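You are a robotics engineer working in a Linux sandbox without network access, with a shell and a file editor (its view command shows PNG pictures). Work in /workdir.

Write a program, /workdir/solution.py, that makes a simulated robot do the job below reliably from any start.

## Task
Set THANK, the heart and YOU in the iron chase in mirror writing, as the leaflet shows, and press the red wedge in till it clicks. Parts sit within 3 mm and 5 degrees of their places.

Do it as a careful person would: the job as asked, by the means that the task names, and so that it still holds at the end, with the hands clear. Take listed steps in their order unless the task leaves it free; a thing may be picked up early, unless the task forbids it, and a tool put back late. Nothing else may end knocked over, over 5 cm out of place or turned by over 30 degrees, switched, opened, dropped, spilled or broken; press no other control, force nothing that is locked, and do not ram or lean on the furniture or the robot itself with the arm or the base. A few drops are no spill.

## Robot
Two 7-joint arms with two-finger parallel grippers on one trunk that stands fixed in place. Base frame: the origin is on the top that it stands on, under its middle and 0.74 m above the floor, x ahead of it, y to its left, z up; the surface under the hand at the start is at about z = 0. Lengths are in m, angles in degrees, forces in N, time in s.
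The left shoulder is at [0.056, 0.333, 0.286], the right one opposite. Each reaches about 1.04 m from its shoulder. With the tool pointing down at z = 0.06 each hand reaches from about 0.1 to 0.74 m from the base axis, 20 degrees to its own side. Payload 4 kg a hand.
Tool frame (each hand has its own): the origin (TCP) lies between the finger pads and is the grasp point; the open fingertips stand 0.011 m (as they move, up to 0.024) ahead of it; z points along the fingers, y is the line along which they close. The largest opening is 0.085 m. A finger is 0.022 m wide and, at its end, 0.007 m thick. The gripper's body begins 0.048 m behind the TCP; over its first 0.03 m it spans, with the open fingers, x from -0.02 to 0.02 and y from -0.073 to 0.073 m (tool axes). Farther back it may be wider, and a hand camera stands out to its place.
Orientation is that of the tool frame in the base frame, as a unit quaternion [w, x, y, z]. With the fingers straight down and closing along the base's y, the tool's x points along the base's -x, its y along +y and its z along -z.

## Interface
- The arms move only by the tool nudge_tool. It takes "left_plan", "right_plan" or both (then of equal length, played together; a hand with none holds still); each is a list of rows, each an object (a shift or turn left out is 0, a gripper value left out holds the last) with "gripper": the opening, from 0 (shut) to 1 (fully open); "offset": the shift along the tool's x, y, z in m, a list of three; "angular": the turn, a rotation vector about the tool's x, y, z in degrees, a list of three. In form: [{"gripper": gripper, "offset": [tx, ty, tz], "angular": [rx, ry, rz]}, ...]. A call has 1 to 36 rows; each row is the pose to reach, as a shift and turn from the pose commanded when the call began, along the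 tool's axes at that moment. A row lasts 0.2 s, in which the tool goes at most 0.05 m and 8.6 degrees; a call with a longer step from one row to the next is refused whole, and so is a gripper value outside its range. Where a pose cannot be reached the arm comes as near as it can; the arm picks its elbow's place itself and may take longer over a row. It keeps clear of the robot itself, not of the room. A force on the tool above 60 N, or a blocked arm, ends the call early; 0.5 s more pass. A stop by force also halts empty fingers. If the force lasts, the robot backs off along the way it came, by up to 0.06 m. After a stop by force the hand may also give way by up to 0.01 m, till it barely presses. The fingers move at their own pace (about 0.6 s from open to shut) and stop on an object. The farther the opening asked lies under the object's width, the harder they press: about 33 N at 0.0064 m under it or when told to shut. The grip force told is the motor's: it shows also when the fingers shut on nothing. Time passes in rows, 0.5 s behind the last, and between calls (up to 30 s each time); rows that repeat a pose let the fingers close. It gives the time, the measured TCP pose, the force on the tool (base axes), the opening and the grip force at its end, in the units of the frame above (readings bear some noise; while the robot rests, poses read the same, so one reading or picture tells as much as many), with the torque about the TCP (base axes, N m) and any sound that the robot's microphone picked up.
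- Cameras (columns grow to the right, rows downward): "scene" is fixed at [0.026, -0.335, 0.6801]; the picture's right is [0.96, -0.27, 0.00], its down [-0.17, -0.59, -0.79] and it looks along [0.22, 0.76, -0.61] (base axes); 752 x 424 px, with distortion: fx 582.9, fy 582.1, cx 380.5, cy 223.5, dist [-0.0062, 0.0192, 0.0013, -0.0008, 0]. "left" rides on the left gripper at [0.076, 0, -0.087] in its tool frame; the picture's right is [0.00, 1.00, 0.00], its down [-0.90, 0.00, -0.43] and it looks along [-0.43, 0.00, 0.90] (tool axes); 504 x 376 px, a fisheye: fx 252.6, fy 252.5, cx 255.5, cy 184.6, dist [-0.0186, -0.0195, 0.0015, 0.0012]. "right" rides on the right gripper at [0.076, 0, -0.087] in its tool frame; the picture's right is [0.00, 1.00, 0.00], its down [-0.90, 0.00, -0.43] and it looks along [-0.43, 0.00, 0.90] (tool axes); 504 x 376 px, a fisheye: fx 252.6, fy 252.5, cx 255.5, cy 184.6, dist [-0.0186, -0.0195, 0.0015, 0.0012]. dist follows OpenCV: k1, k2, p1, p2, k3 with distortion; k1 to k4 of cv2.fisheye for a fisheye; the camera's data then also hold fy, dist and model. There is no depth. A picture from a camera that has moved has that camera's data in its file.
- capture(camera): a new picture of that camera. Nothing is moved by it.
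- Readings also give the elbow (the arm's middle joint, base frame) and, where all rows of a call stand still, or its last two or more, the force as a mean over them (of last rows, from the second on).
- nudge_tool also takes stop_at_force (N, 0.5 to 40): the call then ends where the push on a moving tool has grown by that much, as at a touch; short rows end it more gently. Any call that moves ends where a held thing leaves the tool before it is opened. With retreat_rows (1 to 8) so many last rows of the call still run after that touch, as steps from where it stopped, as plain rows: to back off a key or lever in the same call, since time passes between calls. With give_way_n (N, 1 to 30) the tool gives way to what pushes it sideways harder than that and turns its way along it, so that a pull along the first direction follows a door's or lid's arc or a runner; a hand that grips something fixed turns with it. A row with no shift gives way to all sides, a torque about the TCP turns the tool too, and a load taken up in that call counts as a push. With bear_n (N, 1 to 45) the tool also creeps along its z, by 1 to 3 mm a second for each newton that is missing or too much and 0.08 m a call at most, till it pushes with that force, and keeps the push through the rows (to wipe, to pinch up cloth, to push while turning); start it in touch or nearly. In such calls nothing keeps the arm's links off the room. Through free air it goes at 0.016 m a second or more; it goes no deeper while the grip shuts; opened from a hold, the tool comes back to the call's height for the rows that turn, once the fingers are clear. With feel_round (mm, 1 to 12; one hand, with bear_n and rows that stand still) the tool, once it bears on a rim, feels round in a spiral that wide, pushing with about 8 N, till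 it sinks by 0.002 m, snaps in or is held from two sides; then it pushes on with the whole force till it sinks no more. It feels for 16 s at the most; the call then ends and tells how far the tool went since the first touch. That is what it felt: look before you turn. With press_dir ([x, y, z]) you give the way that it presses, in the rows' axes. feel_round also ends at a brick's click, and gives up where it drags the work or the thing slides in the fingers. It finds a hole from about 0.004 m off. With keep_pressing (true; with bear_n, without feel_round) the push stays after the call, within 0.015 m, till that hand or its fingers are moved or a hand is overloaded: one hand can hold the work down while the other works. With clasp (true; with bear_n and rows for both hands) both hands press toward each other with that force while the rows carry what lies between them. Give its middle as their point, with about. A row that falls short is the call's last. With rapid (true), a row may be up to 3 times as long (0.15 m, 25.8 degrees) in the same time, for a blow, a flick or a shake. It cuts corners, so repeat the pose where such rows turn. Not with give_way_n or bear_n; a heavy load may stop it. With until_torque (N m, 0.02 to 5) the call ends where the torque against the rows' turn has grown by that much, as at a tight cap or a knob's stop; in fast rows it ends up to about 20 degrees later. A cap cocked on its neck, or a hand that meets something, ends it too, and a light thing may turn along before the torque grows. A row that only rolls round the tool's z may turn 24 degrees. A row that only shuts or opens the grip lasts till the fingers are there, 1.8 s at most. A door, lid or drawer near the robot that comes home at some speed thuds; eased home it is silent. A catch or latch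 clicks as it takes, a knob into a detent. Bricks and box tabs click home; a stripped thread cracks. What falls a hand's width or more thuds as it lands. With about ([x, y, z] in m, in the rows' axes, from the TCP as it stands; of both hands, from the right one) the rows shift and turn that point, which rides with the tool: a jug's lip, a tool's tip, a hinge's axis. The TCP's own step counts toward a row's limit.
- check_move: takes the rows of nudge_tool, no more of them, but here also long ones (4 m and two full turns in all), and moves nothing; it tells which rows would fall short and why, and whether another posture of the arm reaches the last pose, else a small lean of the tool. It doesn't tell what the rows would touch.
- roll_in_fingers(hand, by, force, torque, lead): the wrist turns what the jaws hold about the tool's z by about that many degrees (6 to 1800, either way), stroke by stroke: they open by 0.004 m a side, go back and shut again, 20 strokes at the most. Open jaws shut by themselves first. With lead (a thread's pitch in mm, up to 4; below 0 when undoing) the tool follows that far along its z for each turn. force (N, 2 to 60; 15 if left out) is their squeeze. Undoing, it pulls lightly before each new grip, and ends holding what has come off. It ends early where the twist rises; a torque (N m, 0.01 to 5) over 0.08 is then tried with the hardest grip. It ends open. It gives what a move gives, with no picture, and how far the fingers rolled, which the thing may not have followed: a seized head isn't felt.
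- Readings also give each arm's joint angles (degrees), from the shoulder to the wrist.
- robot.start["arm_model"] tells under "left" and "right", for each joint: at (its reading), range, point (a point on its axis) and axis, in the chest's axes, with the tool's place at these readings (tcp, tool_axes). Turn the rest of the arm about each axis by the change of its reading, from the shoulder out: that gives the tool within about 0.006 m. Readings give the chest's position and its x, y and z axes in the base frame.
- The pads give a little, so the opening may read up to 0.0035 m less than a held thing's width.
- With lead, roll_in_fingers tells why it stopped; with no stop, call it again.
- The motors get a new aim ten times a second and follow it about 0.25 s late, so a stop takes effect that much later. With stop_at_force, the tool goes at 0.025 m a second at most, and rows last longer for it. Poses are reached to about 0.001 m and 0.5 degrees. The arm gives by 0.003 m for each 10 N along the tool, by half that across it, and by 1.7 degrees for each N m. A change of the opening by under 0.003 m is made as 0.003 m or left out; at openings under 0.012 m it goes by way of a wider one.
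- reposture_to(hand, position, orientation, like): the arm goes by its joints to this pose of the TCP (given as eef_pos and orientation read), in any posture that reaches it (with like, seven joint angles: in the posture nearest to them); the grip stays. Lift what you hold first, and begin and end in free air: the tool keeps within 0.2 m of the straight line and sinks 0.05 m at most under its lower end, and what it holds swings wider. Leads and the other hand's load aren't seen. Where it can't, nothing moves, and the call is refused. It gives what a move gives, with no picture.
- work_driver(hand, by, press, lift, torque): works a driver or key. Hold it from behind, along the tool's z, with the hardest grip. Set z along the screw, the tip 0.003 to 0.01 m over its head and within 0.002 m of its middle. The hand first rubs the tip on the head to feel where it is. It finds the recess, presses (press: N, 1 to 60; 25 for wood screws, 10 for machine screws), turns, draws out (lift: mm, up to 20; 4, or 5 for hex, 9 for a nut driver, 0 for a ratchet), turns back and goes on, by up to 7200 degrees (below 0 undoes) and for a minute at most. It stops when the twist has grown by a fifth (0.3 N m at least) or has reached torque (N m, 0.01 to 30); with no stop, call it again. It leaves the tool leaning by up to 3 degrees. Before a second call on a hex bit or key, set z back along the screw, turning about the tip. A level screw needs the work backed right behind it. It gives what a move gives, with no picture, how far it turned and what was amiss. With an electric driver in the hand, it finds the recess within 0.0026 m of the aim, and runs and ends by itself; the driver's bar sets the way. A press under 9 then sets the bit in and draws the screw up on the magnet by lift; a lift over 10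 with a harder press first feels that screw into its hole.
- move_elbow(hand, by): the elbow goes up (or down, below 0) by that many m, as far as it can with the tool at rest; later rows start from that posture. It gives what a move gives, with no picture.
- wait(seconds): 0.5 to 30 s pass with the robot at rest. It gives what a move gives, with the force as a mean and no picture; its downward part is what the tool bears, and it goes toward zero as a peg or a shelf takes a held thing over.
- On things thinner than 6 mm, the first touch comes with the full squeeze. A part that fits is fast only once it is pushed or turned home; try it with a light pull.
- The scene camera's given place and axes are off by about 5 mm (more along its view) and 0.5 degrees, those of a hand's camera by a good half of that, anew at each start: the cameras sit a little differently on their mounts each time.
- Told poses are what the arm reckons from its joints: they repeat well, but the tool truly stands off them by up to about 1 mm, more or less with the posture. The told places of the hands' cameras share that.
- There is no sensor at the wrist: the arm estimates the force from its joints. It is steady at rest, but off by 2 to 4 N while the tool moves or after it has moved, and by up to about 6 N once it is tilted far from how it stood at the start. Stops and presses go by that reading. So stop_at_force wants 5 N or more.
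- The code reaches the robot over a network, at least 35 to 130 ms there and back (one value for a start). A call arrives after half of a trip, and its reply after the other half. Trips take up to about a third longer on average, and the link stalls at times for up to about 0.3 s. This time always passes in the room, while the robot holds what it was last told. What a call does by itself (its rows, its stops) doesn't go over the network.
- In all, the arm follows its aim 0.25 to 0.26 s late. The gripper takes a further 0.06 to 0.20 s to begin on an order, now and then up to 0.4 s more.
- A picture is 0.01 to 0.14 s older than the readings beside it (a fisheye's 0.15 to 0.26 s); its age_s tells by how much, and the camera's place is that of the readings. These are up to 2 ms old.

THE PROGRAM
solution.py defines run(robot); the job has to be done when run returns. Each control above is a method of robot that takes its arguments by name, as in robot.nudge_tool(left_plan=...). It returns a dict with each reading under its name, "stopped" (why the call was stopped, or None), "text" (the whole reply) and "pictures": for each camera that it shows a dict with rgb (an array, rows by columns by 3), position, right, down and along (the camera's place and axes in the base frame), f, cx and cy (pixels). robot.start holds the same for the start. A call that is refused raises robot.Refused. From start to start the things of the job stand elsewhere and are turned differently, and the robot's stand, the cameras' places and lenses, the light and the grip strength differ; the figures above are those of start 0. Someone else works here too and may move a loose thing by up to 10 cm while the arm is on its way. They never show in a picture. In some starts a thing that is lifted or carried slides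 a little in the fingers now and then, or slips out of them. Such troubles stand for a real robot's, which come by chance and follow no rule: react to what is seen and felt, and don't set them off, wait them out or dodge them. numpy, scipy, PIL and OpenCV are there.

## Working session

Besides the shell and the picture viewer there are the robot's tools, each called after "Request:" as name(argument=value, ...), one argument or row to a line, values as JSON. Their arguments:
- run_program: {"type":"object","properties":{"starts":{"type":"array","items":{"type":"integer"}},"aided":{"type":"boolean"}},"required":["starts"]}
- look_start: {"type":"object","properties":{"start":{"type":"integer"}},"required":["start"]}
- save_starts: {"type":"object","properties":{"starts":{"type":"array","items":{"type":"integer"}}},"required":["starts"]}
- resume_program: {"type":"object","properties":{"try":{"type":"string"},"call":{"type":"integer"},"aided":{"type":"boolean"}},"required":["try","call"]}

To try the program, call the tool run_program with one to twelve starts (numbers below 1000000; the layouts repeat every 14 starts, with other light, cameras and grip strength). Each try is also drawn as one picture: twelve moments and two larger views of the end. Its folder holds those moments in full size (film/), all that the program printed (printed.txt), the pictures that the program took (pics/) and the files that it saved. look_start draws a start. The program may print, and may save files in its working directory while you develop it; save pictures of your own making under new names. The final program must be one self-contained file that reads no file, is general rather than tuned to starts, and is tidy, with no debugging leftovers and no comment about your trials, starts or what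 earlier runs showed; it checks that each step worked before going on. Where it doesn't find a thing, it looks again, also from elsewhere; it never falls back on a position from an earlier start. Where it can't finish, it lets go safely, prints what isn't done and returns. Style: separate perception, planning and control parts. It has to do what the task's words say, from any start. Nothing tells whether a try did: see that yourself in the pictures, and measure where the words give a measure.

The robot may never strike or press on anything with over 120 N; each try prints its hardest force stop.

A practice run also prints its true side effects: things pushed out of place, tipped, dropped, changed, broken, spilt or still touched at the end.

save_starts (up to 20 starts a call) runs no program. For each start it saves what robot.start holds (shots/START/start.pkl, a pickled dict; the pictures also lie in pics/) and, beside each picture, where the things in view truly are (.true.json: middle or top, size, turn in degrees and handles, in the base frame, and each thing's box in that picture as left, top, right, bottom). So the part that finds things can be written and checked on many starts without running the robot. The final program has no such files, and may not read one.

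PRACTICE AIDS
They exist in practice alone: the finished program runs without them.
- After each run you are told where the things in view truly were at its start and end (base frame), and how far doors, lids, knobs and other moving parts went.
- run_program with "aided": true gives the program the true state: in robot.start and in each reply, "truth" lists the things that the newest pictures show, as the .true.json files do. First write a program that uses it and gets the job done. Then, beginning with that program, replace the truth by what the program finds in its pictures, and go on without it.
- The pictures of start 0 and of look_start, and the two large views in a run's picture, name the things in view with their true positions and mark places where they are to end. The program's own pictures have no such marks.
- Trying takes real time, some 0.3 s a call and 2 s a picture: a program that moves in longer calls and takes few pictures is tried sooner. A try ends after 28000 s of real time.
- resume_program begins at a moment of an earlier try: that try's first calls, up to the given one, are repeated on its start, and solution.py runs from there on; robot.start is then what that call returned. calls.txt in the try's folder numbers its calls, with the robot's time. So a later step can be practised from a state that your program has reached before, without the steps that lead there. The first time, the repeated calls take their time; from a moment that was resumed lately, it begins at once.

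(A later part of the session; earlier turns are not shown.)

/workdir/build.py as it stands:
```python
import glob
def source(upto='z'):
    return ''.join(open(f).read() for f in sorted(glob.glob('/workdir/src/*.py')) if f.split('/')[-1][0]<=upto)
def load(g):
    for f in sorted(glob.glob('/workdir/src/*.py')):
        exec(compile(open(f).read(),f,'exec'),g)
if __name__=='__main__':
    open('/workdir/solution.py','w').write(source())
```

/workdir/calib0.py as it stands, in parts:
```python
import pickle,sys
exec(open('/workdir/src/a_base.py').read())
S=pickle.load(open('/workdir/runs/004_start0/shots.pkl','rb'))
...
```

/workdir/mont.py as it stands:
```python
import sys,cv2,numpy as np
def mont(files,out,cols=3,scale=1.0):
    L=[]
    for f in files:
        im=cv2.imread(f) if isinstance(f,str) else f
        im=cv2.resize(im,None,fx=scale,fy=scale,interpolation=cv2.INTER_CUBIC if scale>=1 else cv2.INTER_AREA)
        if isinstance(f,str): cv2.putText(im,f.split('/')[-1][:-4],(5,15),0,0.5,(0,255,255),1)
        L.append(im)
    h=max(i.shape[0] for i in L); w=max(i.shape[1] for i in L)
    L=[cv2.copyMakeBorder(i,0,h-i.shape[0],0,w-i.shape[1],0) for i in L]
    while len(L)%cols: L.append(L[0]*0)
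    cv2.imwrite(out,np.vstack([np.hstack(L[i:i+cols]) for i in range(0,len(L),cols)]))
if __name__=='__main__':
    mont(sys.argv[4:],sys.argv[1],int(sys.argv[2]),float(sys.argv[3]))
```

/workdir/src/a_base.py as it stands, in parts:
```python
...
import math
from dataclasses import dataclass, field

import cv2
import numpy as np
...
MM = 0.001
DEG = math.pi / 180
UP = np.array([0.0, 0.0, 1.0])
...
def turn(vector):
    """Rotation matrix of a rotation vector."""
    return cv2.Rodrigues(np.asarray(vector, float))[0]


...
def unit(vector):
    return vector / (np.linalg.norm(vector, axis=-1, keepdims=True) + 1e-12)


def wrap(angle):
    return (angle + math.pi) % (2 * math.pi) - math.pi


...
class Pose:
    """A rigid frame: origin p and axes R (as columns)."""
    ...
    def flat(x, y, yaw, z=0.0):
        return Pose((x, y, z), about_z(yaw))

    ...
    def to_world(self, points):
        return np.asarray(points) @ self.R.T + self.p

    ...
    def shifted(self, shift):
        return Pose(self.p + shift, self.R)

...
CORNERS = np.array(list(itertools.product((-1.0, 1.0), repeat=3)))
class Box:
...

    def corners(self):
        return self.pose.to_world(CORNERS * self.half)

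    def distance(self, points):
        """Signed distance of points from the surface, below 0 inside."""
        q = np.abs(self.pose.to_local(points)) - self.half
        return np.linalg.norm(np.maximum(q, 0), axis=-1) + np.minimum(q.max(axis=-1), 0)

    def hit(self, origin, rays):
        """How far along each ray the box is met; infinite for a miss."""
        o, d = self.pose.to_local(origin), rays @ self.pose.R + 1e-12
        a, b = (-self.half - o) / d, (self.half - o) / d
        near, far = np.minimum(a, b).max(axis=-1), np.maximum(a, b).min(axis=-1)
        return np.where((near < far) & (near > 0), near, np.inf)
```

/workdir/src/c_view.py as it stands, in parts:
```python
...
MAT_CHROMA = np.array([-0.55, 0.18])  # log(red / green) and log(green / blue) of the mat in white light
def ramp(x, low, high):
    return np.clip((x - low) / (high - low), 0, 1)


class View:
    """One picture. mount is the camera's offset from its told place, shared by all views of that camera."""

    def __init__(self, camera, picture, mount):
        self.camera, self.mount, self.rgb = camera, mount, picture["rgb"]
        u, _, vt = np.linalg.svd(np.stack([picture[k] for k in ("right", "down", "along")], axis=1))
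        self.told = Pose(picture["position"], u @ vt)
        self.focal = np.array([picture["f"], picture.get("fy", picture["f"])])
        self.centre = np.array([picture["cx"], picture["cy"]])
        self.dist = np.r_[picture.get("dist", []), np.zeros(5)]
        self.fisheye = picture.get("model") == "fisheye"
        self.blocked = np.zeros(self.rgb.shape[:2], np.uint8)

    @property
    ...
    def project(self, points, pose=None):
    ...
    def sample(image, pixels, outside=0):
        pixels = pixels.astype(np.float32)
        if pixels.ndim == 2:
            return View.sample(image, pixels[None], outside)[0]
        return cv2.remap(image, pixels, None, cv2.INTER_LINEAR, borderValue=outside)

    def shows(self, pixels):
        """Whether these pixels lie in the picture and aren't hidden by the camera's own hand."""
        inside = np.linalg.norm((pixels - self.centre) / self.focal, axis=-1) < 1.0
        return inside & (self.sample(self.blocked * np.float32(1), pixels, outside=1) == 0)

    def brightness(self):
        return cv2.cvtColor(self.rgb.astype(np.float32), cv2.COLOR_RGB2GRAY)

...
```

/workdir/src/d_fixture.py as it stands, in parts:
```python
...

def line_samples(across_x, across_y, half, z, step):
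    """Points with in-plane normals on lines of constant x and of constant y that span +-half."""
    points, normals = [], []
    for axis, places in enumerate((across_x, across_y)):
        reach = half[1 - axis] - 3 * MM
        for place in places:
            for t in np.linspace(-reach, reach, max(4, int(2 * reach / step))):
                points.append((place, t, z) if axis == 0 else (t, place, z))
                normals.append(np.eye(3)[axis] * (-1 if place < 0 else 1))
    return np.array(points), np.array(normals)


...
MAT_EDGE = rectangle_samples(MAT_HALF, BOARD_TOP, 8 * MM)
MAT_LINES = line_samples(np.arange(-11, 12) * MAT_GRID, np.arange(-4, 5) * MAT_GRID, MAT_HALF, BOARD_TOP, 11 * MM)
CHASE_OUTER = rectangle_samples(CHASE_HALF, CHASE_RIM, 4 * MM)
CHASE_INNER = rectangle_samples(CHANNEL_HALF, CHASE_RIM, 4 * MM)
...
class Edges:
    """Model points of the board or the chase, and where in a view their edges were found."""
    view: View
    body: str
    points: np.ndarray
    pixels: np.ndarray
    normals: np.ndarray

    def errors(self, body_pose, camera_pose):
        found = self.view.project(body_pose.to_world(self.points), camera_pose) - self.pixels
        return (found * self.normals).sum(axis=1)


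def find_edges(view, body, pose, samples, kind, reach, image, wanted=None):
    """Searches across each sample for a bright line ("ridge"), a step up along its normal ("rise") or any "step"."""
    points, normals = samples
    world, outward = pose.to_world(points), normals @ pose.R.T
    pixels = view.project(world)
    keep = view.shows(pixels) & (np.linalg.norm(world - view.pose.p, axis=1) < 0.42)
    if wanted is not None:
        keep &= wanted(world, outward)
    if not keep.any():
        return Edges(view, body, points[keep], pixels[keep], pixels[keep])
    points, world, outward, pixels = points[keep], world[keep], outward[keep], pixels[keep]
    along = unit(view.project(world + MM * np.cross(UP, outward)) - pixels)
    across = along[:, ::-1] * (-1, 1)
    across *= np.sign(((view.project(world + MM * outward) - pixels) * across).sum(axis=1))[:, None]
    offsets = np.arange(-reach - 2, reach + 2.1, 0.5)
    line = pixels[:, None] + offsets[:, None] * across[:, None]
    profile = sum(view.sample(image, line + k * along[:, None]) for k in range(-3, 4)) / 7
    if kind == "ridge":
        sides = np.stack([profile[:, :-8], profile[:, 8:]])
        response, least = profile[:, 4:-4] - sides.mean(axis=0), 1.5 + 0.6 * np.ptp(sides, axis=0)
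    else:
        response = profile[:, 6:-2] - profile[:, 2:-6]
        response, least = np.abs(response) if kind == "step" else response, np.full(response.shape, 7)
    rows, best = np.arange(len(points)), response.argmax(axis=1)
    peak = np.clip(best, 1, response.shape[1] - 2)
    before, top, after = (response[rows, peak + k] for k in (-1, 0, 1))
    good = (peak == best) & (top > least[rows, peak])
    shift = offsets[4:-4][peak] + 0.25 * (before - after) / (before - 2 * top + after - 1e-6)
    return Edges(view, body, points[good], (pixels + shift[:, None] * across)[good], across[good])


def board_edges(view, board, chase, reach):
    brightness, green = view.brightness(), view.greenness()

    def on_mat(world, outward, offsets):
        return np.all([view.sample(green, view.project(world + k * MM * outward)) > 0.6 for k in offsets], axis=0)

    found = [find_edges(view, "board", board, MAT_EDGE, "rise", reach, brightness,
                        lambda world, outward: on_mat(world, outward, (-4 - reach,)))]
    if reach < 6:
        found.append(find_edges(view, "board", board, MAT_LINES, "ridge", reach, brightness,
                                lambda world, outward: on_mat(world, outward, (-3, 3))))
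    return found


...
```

View /workdir/v/m.png

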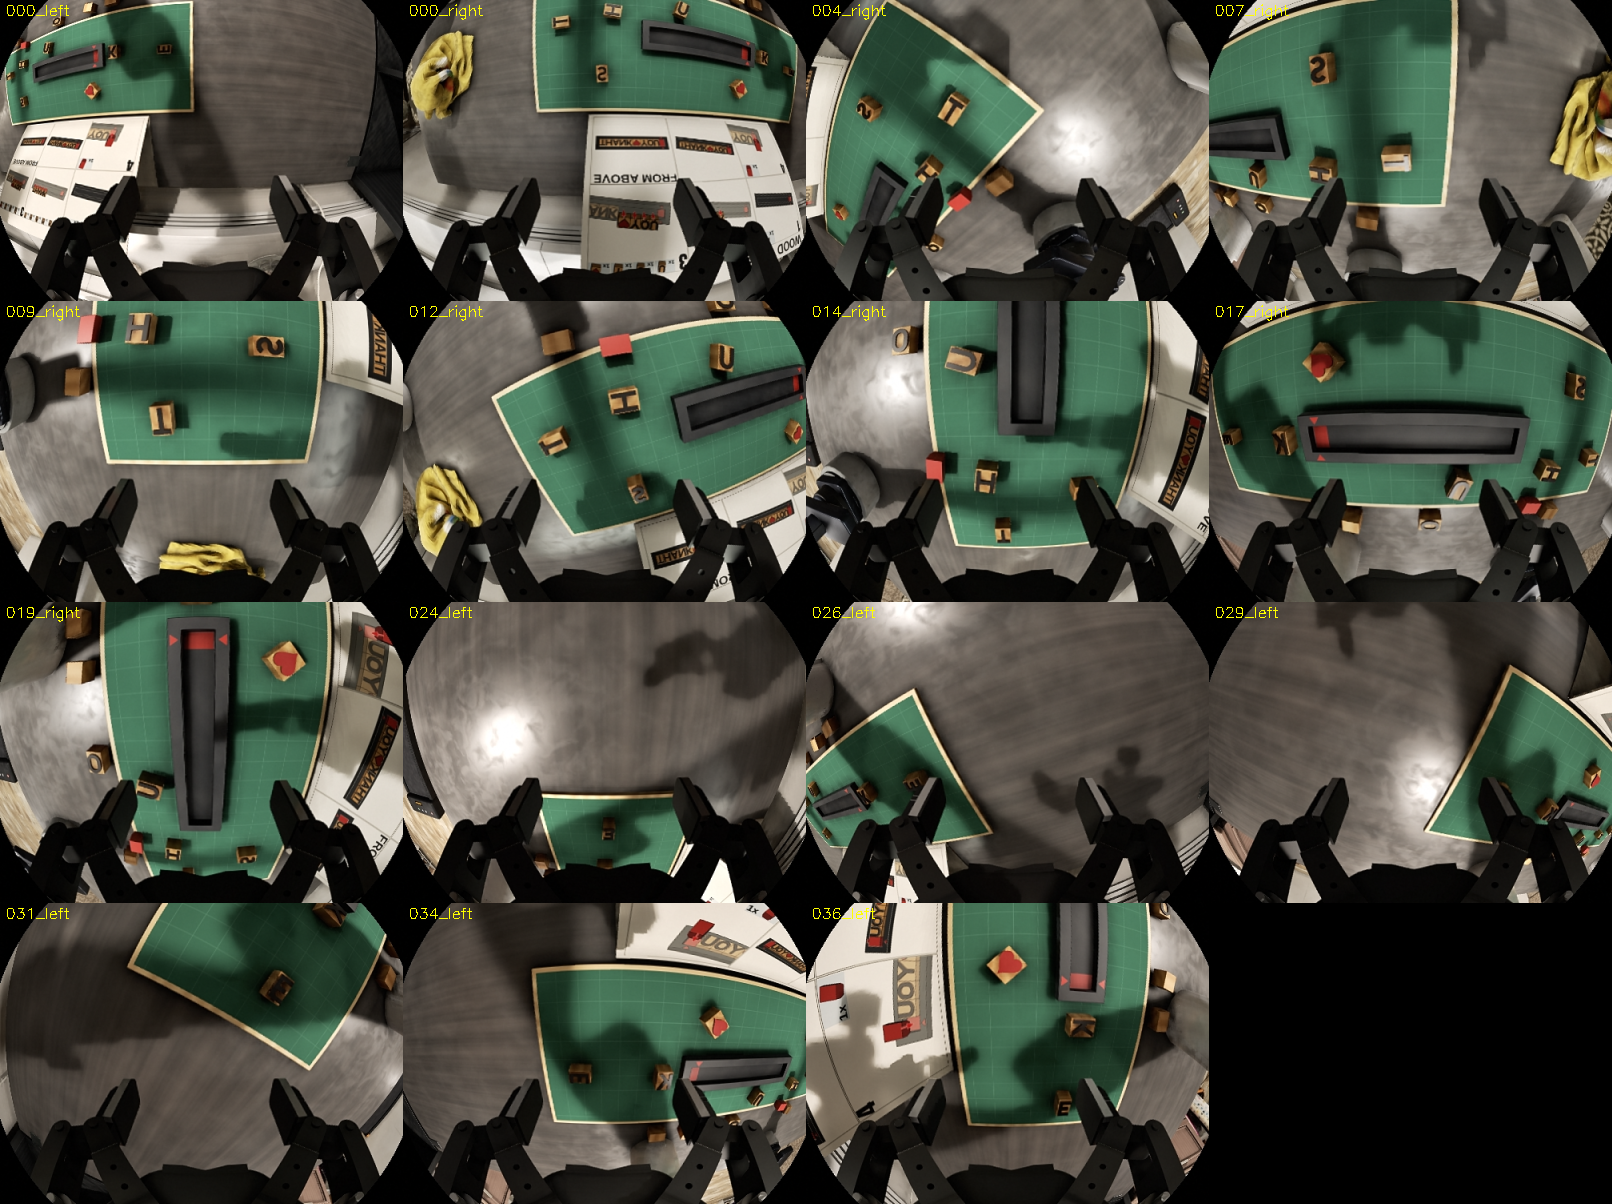

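```bash
cd /workdir && cat > src/b_model.py <<'E'


# ======================================================================================================
# The shapes of the things and of the hand
# ======================================================================================================

BOARD_HALF = np.array([310, 120]) * MM
MAT_HALF = np.array([304, 114]) * MM
MAT_GRID = 25.4 * MM
BOARD_TOP = 9 * MM

CHASE_HALF = np.array([119.5, 26.5]) * MM  # the chase's x runs from the wedge's end to the start of the line
CHANNEL_HALF = np.array([107.5, 14.5]) * MM
CHASE_FLOOR = BOARD_TOP + 5 * MM
CHASE_RIM = BOARD_TOP + 16 * MM

PAGE_WIDTH, PAGE_LENGTH, PAGE_LEAN = 420 * MM, 310 * MM, 32 * DEG

CAMERA_ON_TOOL = np.array([76, 0, -87]) * MM
FULL_OPENING = 85 * MM
PAD_HALF_WIDTH = 11 * MM


def span(x, y, z):
    """The box between these limits, given in millimetres."""
    low, high = np.sort([x, y, z], axis=1).T * MM
    return Box(Pose((low + high) / 2), (high - low) / 2)


def tip_advance(opening):
    """How far the fingertips stand ahead of the TCP."""
    return np.interp(opening / MM, (0, 28, 42, 64.5, 85), (23.7, 23.3, 22.0, 17.6, 10.6)) * MM


def finger_boxes(opening):
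    gap, tip = opening / 2 / MM, tip_advance(opening) / MM
    return [box for s in (-1, 1) for box in (span((-11, 11), (s * gap, s * (gap + 7)), (tip - 38, tip)),
                                             span((-11, 11), (s * (gap + 7), s * (gap + 13)), (tip - 45, tip - 6)))]


def palm_boxes(opening):
    knuckle = min(opening / 2 / MM + 30, 76)
    return [span((-19, 19), (-knuckle, knuckle), (-60, tip_advance(opening) / MM - 40)),
            span((-20, 20), (-74, 74), (-100, -45))]


WRIST_BOXES = [span((-42, 42), (-42, 42), (-350, -95)), span((-56, -20), (-30, 30), (-125, -83)),
               span((20, 100), (-17, 17), (-117, -83)), span((30, 77), (-46, 46), (-175, -145))]


def chase_boxes(chase):
    (x, y), (inner_x, inner_y) = CHASE_HALF / MM, CHANNEL_HALF / MM
    z = (BOARD_TOP / MM, CHASE_RIM / MM)
    walls = [span((-x, x), (s * inner_y, s * y), z) for s in (-1, 1)]
    ends = [span((s * inner_x, s * x), (-y, y), z) for s in (-1, 1)]
    return [box.moved(chase) for box in walls + ends + [span((-x, x), (-y, y), (z[0], CHASE_FLOOR / MM))]]


def board_box(board):
    return Box(board.shifted(UP * BOARD_TOP / 2), (*BOARD_HALF, BOARD_TOP / 2))
E
python3 - <<'E'
import re
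s=open('/workdir/src/a_base.py').read()
s=s.replace('''    def corners(self):
        return self.pose.to_world(CORNERS * self.half)
''','''    def moved(self, frame):
        return Box(frame * self.pose, self.half)

    def grown(self, margin):
        return Box(self.pose, self.half + margin)

    def corners(self):
        return self.pose.to_world(CORNERS * self.half)
''')
s=s.replace('''        return np.where((near < far) & (near > 0), near, np.inf)
''','''        return np.where((near < far) & (near > 0), near, np.inf)


def hidden(eye, points, boxes):
    """Whether any of the boxes stands between the eye and each point."""
    rays = points - eye
    return np.any([box.hit(eye, rays) < 1 for box in boxes] + [np.zeros(points.shape[:-1], bool)], axis=0)
''')
open('/workdir/src/a_base.py','w').write(s)
s=open('/workdir/src/c_view.py').read()
s=s.replace('''    def __init__(self, camera, picture, mount):
        self.camera, self.mount, self.rgb = camera, mount, picture["rgb"]
''','''    def __init__(self, picture, mount, hand=()):
        self.rgb, self.mount, self.hand = picture["rgb"], mount, list(hand)
''')
s=s.replace('''        self.blocked = np.zeros(self.rgb.shape[:2], np.uint8)
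''','')
a=s.index('    def shows'); b=s.index('    def brightness')
s=s[:a]+'''    def shows(self, points, margin=3 * MM):
        """Whether these points lie in the picture and aren't hidden by the camera's own hand."""
        pose, pixels = self.pose, self.project(points)
        inside = ((pixels > 3) & (pixels < np.array(self.rgb.shape[1::-1]) - 4)).all(axis=-1)
        inside &= unit(points - pose.p) @ pose.R[:, 2] > 0.57
        return inside & ~hidden(pose.p, points, [box.grown(margin) for box in self.hand])

'''+s[b:]
open('/workdir/src/c_view.py','w').write(s)
E
cat > dv.py <<'E'
import sys,pickle,glob,json,time; sys.path.insert(0,'/workdir')
import build; build.load(globals())
from mont import mont
np.set_printoptions(suppress=True,precision=2,linewidth=200)
def rpose(r,side):
    w,x,y,z=r[side+'_orientation']; return Pose(r[side+'_eef_pos'],Rotation.from_quat((x,y,z,w)).as_matrix())
def mkview(p,cam,read,mounts):
    if cam=='scene': v=View(p,np.zeros(6))
    else:
        t=rpose(read,cam); w=read[cam+'_gripper_width']
        v=View(p,mounts[cam],[b.moved(t) for b in finger_boxes(w)+palm_boxes(w)]); v.tool=t; v.width=w
    v.cam=cam; v.tag=p.get('tag',''); return v
def newmounts(): return {'left':np.zeros(6),'right':np.zeros(6)}
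def startviews(s,mounts):
    S=pickle.load(open(f'/workdir/shots/{s}/start.pkl','rb'))
    return [mkview(p,c,S,mounts) for c,p in S['pictures'].items()]
def runviews(d,mounts):
    return [mkview(p,p['cam'],p['read'],mounts) for p in pickle.load(open(f'/workdir/runs/{d}/shots.pkl','rb'))]
def truth(s):
    T={}
    for f in glob.glob(f'/workdir/shots/{s%14}/pics/*.true.json'):
        for t in json.load(open(f))['things']:
            n=t['name']; k=n.split()[1].upper() if 'letter' in n else 'heart' if 'heart' in n else n.split()[-1]
            T[k]=t
    return T
EDG=[(i,j) for i in range(8) for j in range(i) if np.abs(CORNERS[i]-CORNERS[j]).sum()==2]
def bgr(v,k=1): return cv2.resize(v.rgb[:,:,::-1],None,fx=k,fy=k,interpolation=cv2.INTER_CUBIC)
def drawbox(im,v,b,col=(0,255,255),k=1):
    c=b.corners()
    for i,j in EDG:
        P=np.linspace(c[i],c[j],12); ok=unit(P-v.pose.p)@v.pose.R[:,2]>0.2
        if ok.sum()>1: cv2.polylines(im,[np.int32(((v.project(P[ok])+0.5)*k-0.5)*8)],False,col,1,cv2.LINE_AA,3)
E
cat > t.py <<'E'
from dv import *
m=newmounts(); V=runviews('004_start0',m); L=[]
for i in (20,21,22,23):
    v=V[i]; im=bgr(v,1.5)
    for b in v.hand: drawbox(im,v,b,k=1.5)
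    L.append(im[250:])
for s in (0,1):
  for v in startviews(s,m):
    T=truth(s); y0=T['board']['centre'][1]
    im=bgr(v,1); 
    foot=Pose.flat(0.4035,y0,0)*Pose(R=turn((0,PAGE_LEAN,0)))
    drawbox(im,v,Box(foot*Pose((0,0,PAGE_LENGTH/2)),(0.0005,PAGE_WIDTH/2,PAGE_LENGTH/2)))
    if v.cam!='left': L.append(im)
mont(L,'v/m.png',2)
E
python3 t.py
```

```text
(no output)
```

View /workdir/v/m.png

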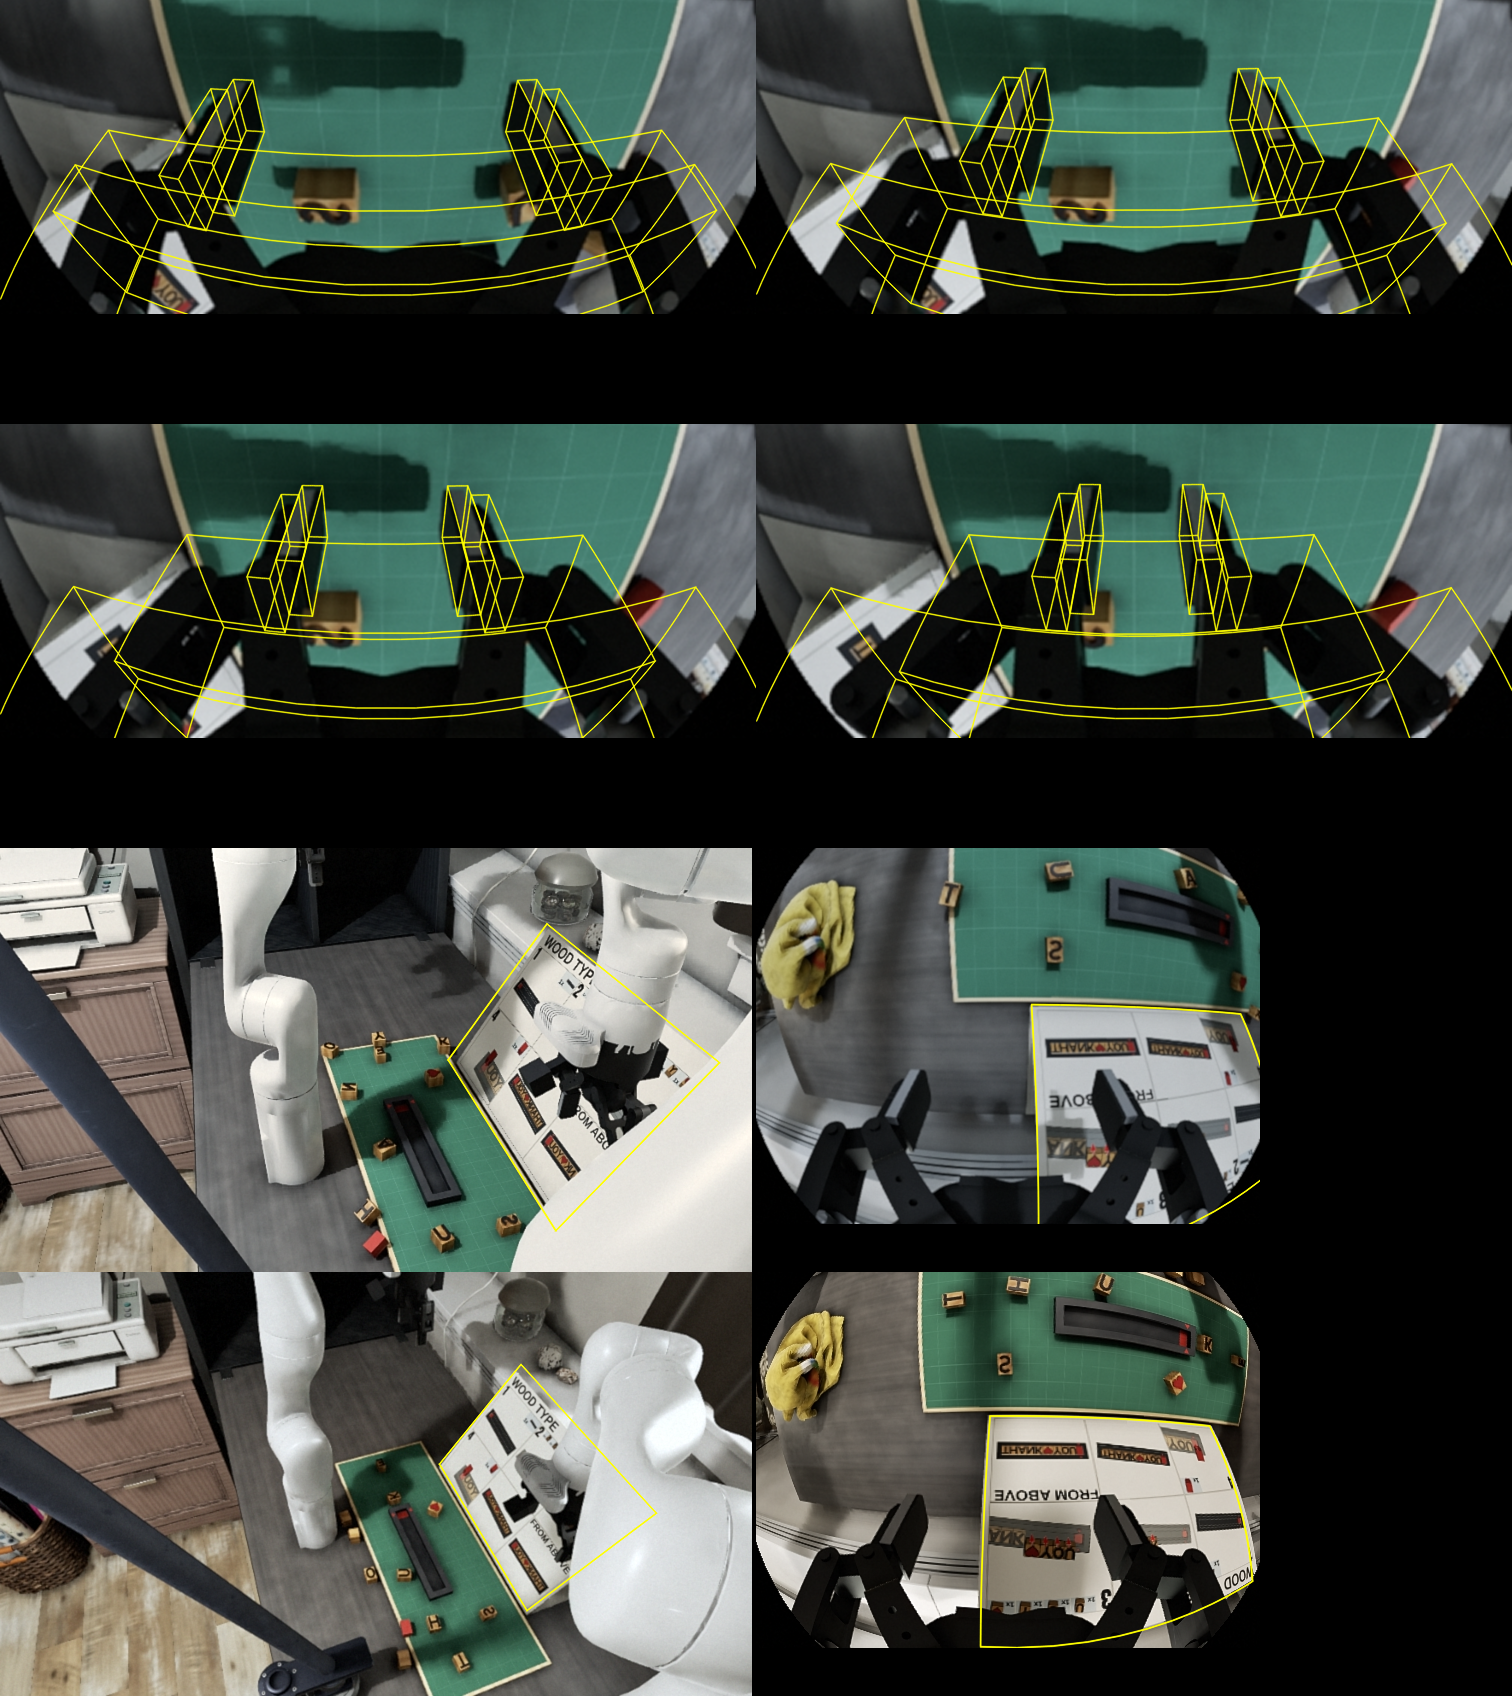

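```bash
cd /workdir && python3 - <<'E'
s=open('src/b_model.py').read()
a=s.index('def finger_boxes'); b=s.index('WRIST_BOXES')
s=s[:a]+'''def gripper_boxes(opening):
    """Pads, their backs, the links and the palm, in the tool frame."""
    gap, tip = opening / 2 / MM, tip_advance(opening) / MM
    parts = ((11, gap, gap + 7, tip - 38, tip), (11, gap + 7, gap + 13, tip - 45, tip - 6),
             (19, gap - 3, min(gap + 32, 76), -50, tip - 41))
    return [span((-x, x), (s * inner, s * outer), z) for x, inner, outer, *z in parts for s in (-1, 1)] + [
        span((-20, 20), (-74, 74), (-100, -46))]


'''+s[b:]
s=s.replace('420 * MM, 310 * MM, 32 * DEG','420 * MM, 315 * MM, 33 * DEG')
s+='''

def page_frame(leaflet):
    """The leaflet's page: z runs up it from the middle of its foot, x into it."""
    return leaflet * Pose(R=turn((0, PAGE_LEAN, 0)))


def leaflet_box(leaflet):
    side = PAGE_WIDTH / 2 / MM + 3
    return span((-3, 20), (-side, side), (0, PAGE_LENGTH / MM)).moved(page_frame(leaflet))
'''
open('src/b_model.py','w').write(s)
s=open('dv.py').read().replace('finger_boxes(w)+palm_boxes(w)','gripper_boxes(w)'); open('dv.py','w').write(s)

s=open('src/c_view.py').read()
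a=s.index('    def brightness')
s=s[:a]+'''    def values(self, image, points, margin=3 * MM):
        """The image's values at these points; NaN where they don't show."""
        return np.where(self.shows(points, margin), self.sample(image, self.project(points)), np.nan)

    @cached_property
    def brightness(self):
        return cv2.cvtColor(self.rgb.astype(np.float32), cv2.COLOR_RGB2GRAY)

    @cached_property
    def chroma(self):
        """log(red / green) and log(green / blue), with the camera's colour cast taken out."""
        level = np.log(cv2.GaussianBlur(self.rgb.astype(np.float32), (0, 0), 0.6) + 4)
        chroma = level[..., :2] - level[..., 1:]
        mat = (chroma[..., 0] < -0.33) & (chroma[..., 1] > 0) & (self.rgb[..., 1] > 60)
        if mat.sum() > 500:
            chroma -= np.clip(np.median(chroma[mat], axis=0) - MAT_CHROMA, -0.15, 0.15).astype(np.float32)
        return chroma

    @cached_property
    def green(self):
        return ramp(-self.chroma[..., 0], 0.15, 0.3) * ramp(self.chroma[..., 1], -0.08, 0.02)

    @cached_property
    def red(self):
        return ramp(self.chroma[..., 0] - 1.2 * np.maximum(self.chroma[..., 1], 0), 0.12, 0.4)


def ground_grid(frame, half, step):
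    """Points on the frame's plane, as an image whose columns run along its x."""
    x, y = (np.arange(-round(h / step), round(h / step) + 1) * step for h in half)
    return frame.to_world(np.stack(np.broadcast_arrays(x[None], y[:, None], 0.0), axis=-1))


def best_of(views, image_name, points):
    """The highest value that any view has at each point; NaN where none shows it."""
    return np.fmax.reduce([view.values(getattr(view, image_name), points) for view in views])
'''
open('src/c_view.py','w').write(s)
s=open('src/a_base.py').read().replace('from dataclasses import dataclass, field\n','from dataclasses import dataclass, field\nfrom functools import cached_property\n'); open('src/a_base.py','w').write(s)

s=open('src/d_fixture.py').read()
a=s.index('def line_samples')
s=s[:a]+'''def find_board(views):
    """The board as the large green rectangle on the table, with its y away from the robot; None if not all seen."""
    step = 4 * MM
    points = ground_grid(Pose((0.35, 0, BOARD_TOP)), (0.45, 0.9), step)
    green = cv2.morphologyEx(np.uint8(best_of(views, "green", points) > 0.5), cv2.MORPH_OPEN, np.ones((3, 3)))
    count, labels, stats, _ = cv2.connectedComponentsWithStats(green)
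    if count < 2:
        return None
    mat = points[labels == 1 + stats[1:, cv2.CC_STAT_AREA].argmax()]
    centre, size, degrees = cv2.minAreaRect(np.float32(mat[:, :2]))
    if np.abs(np.sort(size)[::-1] - 2 * MAT_HALF).max() > 35 * MM:
        return None
    yaw = (degrees + 90 * (size[1] > size[0])) * DEG
    return Pose.flat(*centre, yaw if math.sin(yaw) < 0 else yaw + math.pi)


def find_chase(views, board):
    """The chase as the bar that hides the mat, turned by its red marks; None if there is no such bar."""
    step = 3 * MM
    points = ground_grid(board.shifted(UP * (CHASE_RIM + BOARD_TOP) / 2), MAT_HALF, step)
    covered = np.float32(np.nan_to_num(1 - 2 * best_of(views, "green", points)))
    best = (0.55, None)
    for yaw in np.arange(0, 180, 2) * DEG:
        gap = Box(Pose.flat(0, 0, yaw), (*CHASE_HALF, 1)).distance(ground_grid(Pose(), (0.135, 0.135), step))
        bar, ring = gap < 0, (gap > 0) & (gap < 12 * MM)
        score = cv2.filter2D(covered, -1, np.float32(bar / bar.sum() - ring / ring.sum()) / 2,
                             borderType=cv2.BORDER_CONSTANT)
        if score.max() > best[0]:
            best = (score.max(), Pose.flat(*points.reshape(-1, 3)[score.argmax()][:2], board.yaw + yaw))
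    if best[1] is None:
        return None
    ways = [best[1], best[1] * Pose.flat(0, 0, math.pi)]
    marks = [np.nansum(best_of(views, "red", ground_grid(way * Pose((-0.098, 0, 0.02)), (0.012, 0.024), step)))
             for way in ways]
    return ways[np.argmax(marks)] if max(marks) > 2 * min(marks) + 3 else None


def find_leaflet(views, board):
    """The middle of the foot of the pale page that leans back behind the board, with x the way it leans."""
    up, across = np.linspace(0.01, 0.2, 20), np.linspace(-1, 1, 21) * (PAGE_WIDTH / 2 - 5 * MM)
    rim = np.array([(0, s * PAGE_WIDTH / 2, z) for s in (-1, 1) for z in up] + [(0, y, 3 * MM) for y in across])
    outward = np.array([(0, s, 0) for s in (-1, 1) for _ in up] + [(0, 0, -1)] * len(across))

    def contrast(foot, band):
        page = page_frame(foot)
        inner, outer = (page.to_world(rim + k * band * outward) for k in (-1, 1))
        steps = np.concatenate([np.log((view.values(view.brightness, inner) + 10)
                                       / (view.values(view.brightness, outer) + 10)) for view in views])
        return np.nansum(np.clip(steps, -0.5, 0.5))

    behind = board * Pose.flat(0, BOARD_HALF[1], math.pi / 2)
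    foot = max((behind * Pose.flat(x, y, 0) for x in np.arange(0, 0.1, 0.015) for y in np.arange(-0.24, 0.25, 0.02)),
               key=lambda foot: contrast(foot, 15 * MM))
    for band in (12 * MM, 8 * MM, 5 * MM, 3 * MM, 3 * MM):
        foot = max((foot * Pose.flat(*np.multiply(move, band * np.array([0.6, 0.6, 3])))
                    for move in itertools.product((0, -1, 1), repeat=3)), key=lambda foot: contrast(foot, band))
    return foot


'''+s[a:]
s=s.replace("    keep = view.shows(pixels) &","    keep = view.shows(world) &")
a=s.index('def board_edges')
s=s[:a]+'''def board_edges(view, board, reach):
    def on_mat(world, outward, offsets):
        return np.all([view.sample(view.green, view.project(world + k * MM * outward)) > 0.6 for k in offsets], axis=0)

    found = [find_edges(view, "board", board, MAT_EDGE, "rise", reach,
                        lambda world, outward: on_mat(world, outward, (-4 - reach,)))]
    if reach < 6:
        found.append(find_edges(view, "board", board, MAT_LINES, "ridge", reach,
                                lambda world, outward: on_mat(world, outward, (-3, 3))))
    return found


def chase_edges(view, chase, reach, in_front=()):
    eye = view.pose.p

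    def in_sight(world, outward):
        return ~hidden(eye, world, [box.grown(2.5 * MM) for box in in_front])

    def clear_of_foot(world, outward):
        """An outer edge is left out where the foot of its wall shows right beside it."""
        gap = np.linalg.norm(view.project(world - UP * (CHASE_RIM - BOARD_TOP)) - view.project(world), axis=1)
        facing = ((eye - world) * outward).sum(axis=1)
        wide = gap * facing / np.linalg.norm((eye - world)[:, :2], axis=1) > 2 * reach
        return in_sight(world, outward) & ((facing < 0) | wide)

    return [find_edges(view, "chase", chase, CHASE_OUTER, "step", reach, clear_of_foot),
            find_edges(view, "chase", chase, CHASE_INNER, "rise", reach, in_sight)]


def solve(errors, x, start, spread, scale):
    """Least squares that shrugs off errors well beyond scale and is drawn towards start by 1 per spread."""
    for _ in range(4):
        now = errors(x)
        slope = np.stack([(errors(x + 1e-3 * step) - now) * 1e3 for step in np.diag(spread)], axis=1)
        weighted = slope.T / (1 + (now / scale) ** 2)
        x = x - spread * np.linalg.solve(weighted @ slope + np.eye(len(x)), weighted @ now + (x - start) / spread)
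    return x


def calibrate(views, board, chase, mounts):
    """Fits the board, the chase and, in place, the mounts of the cameras that took the views."""
    start = np.r_[board.p[:2], board.yaw, chase.p[:2], chase.yaw, np.zeros(6 * len(mounts))]
    spread = np.r_[[0.02, 0.02, 0.1] * 2, ([2 * MM, 2 * MM, 4 * MM] + [0.2 * DEG] * 3) * len(mounts)]
    x = np.r_[start[:6], np.ravel(mounts)]

    def errors(x):
        for mount, value in zip(mounts, x[6:].reshape(-1, 6)):
            mount[:] = value
        bodies = {"board": Pose.flat(*x[:3]), "chase": Pose.flat(*x[3:6])}
        return np.concatenate([e.errors(bodies[e.body]) for e in edges])

    for reach in (14, 10, 7, 4, 2.5, 2):
        edges = [e for view in views for e in board_edges(view, board, reach) + chase_edges(view, chase, reach)]
        x = solve(errors, x, start, spread, reach / 5)
        board, chase, misses = Pose.flat(*x[:3]), Pose.flat(*x[3:6]), np.abs(errors(x))
    return board, chase, len(misses) > 500 and np.median(misses) < 0.6


def track_chase(view, chase, in_front, reaches=(6, 3, 2)):
    """The chase refitted in one view, and the share of its visible rim that was found there."""
    start = x = np.r_[chase.p[:2], chase.yaw]
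    for reach in reaches:
        edges = chase_edges(view, Pose.flat(*x), reach, in_front)

        def errors(x):
            return np.concatenate([e.errors(Pose.flat(*x)) for e in edges])

        x = solve(errors, x, start, np.array([MM, 0.5 * MM, 0.5 * DEG]), reach / 5)
    return Pose.flat(*x), (np.abs(errors(x)) < 1).sum() / max(20, sum(e.sought for e in edges))
'''
s=s.replace('''    normals: np.ndarray

    def errors(self, body_pose, camera_pose):
        found = self.view.project(body_pose.to_world(self.points), camera_pose) - self.pixels
        return (found * self.normals).sum(axis=1)
''','''    normals: np.ndarray
    sought: int

    def errors(self, body_pose):
        return ((self.view.project(body_pose.to_world(self.points)) - self.pixels) * self.normals).sum(axis=1)
''')
s=s.replace('kind, reach, image, wanted=None','kind, reach, wanted').replace('''    if wanted is not None:
        keep &= wanted(world, outward)
''','''    keep &= wanted(world, outward)
''').replace('view.sample(image, line','view.sample(view.brightness, line').replace('pixels[keep], pixels[keep])','pixels[keep], pixels[keep], 0)').replace('across[good])','across[good], len(good))')
open('src/d_fixture.py','w').write(s)
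E
cat > t.py <<'E'
from dv import *
for s in range(14):
    m=newmounts(); V=startviews(s,m); T=truth(s); t0=time.time()
    b=find_board(V); c=b and find_chase(V,b); l=b and find_leaflet(V,b)
    f=lambda p,t:None if p is None else np.r_[(p.p[:2]-t[:2])*1000,wrap(p.yaw)/DEG].round(1)
    y0=T['chase']['centre'][1]
    print(s,f(b,np.array([0.276,y0])),f(c,np.array([0.256,y0])),f(l,np.array([0.4035,y0])),round(time.time()-t0,1))
m=newmounts(); V=runviews('008_start1',m); S=startviews(1,m); b=find_board(S); c=find_chase(S,b); t0=time.time()
b,c,ok=calibrate(V,b,c,list(m.values())); print(b.p*1000,b.yaw/DEG,c.p*1000,c.yaw/DEG,ok,time.time()-t0)
for k in m: print(m[k][:3]*1000,m[k][3:]/DEG)
for v in V:
    e=np.concatenate([e.errors(b) for e in board_edges(v,b,2)]); cc,sh=track_chase(v,c,[]); print(v.tag,len(e),np.median(abs(e)).round(2),cc.p*1000,round(cc.yaw/DEG,2),round(sh,2))
E
python3 t.py
```

```text
0 [  2.  -2. -90.] [  4.  -5. -90.] [ 2.7 -5.6 -2.6] 1.0
1 [ -4.  -4. -90.] [ -2.  -1. -90.] [-17.5 -10.6  -0. ] 1.0Traceback (most recent call last):
  File "/workdir/t.py", line 6, in <module>
    y0=T['chase']['centre'][1]
       ~^^^^^^^^^
KeyError: 'chase'
```

```bash
cd /workdir && sed -i "s/y0=T\['chase'\]\['centre'\]\[1\]/y0=0.2 if s in (1,7,8) else 0.3/" t.py && python3 t.py
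```

```text
0 [  2.  -2. -90.] [  4.  -5. -90.] [ 2.7 -5.6 -2.6] 0.9
1 [ -4.  -4. -90.] [ -2.  -1. -90.] [-17.5 -10.6  -0. ] 0.9
2 [ -0.  -4. -90.] [  2.  -4. -90.] [-13.5  -4.    0.3] 0.9
3 [ -2.  -2. -90.] [ -0.  -2. -90.] [ 0.7 -8.6  0.3] 0.8
4 [ -0.   4. -90.] [  2.   7. -90.] [-1.4 -5.1 -0. ] 0.9
5 [ -2.  -0. -90.] [ -0.  -0. -90.] [-5.4 -0.5 -1.9] 0.8
6 [ -0.  -6. -90.] [ -1.   0. -90.] [-2.2 -7.8 -0.5] 0.9
7 [  2.  10. -90.] [  1.  10. -90.] [-1.5  7.5  2.1] 0.9
8 [  2.  -4. -90.] [  1.  -1. -90.] [-0.8 -2.8 -0. ] 0.9
9 [ -6.   4. -90.] [ -7.   4. -90.] [-19.5  13.6  -0.5] 0.9
10 [ -0.  -6. -90.] [  2.   0. -90.] [-1.5 -6.1  0.5] 0.9
11 [  6.   8. -90.] [  2.   8. -90.] [-1.4 -1.7 -0.5] 1.0
12 [  2.   4. -90.] [  4.   4. -90.] [-1.3  7.5 -0. ] 1.0
13 [ -4.  -0. -90.] [ -5.   3. -90.] [-2.5  0.   1.5] 0.9
[275.63 198.99   0.  ] -90.04703258545041 [255.62 198.78   0.  ] -89.95816896456921 True 1.2944185733795166
[ 0.79  1.46 -2.8 ] [-0.2   0.02  0.17]
[0.44 1.31 1.08] [ 0.02  0.12 -0.07]
R0 348 0.23 [255.91 198.65   0.  ] -89.91 0.66
R1 361 0.24 [255.82 198.78   0.  ] -90.11 0.99
R2 258 0.25 [255.62 198.78   0.  ] -89.96 0.0
R3 452 0.15 [255.48 198.9    0.  ] -89.99 1.0
R4 298 0.25 [255.82 198.73   0.  ] -90.02 0.88
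R5 488 0.22 [255.87 198.59   0.  ] -90.06 0.84
R6 282 0.21 [255.52 198.87   0.  ] -89.96 0.93
L0 66 0.29 [255.62 198.78   0.  ] -89.96 0.0
L1 168 0.2 [255.42 198.87   0.  ] -89.9 0.9
L2 205 0.5 [256.54 198.78   0.  ] -90.15 0.55
L3 224 0.47 [255.62 198.78   0.  ] -89.96 0.0
L4 420 0.38 [255.76 198.86   0.  ] -89.88 0.97
L5 353 0.44 [256.35 198.93   0.  ] -90.04 0.5
```

```bash
cd /workdir && cat > t.py <<'E'
from dv import *
m=newmounts(); V=runviews('008_start1',m); S=startviews(1,m); b=find_board(S); c=find_chase(S,b)
b,c,ok=calibrate(V,b,c,list(m.values()))
l=find_leaflet(V+S,b); print(l.p,l.yaw/DEG)
L=[]
for v in (V[0],V[1],V[2],V[4],S[0] if S[0].cam=='scene' else [s for s in S if s.cam=='scene'][0]):
    P=ground_grid(Pose((0.04,0,0.0)),(0.12,0.12),0.0006)
    im=v.sample(v.rgb,v.project(P))[::-1,:,::-1].copy(); im=np.uint8(255*(im/255.)**0.6)
    for x in np.arange(-0.05,0.16,0.05):
        for y in (-0.05,0,0.05): cv2.circle(im,(int((x+0.08)/0.0006),int((0.12-y)/0.0006)),2,(0,255,255),-1)
    L.append(im)
v=[s for s in S if s.cam=='scene'][0]; L.append(cv2.resize(np.uint8(255*(v.rgb[324:,240:400,::-1]/255.)**0.6),None,fx=2.5,fy=2.5,interpolation=cv2.INTER_CUBIC))
mont(L,'v/m.png',3)
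E
python3 t.py
```

```text
[0.4 0.2 0. ] 0.46862943016732445
```

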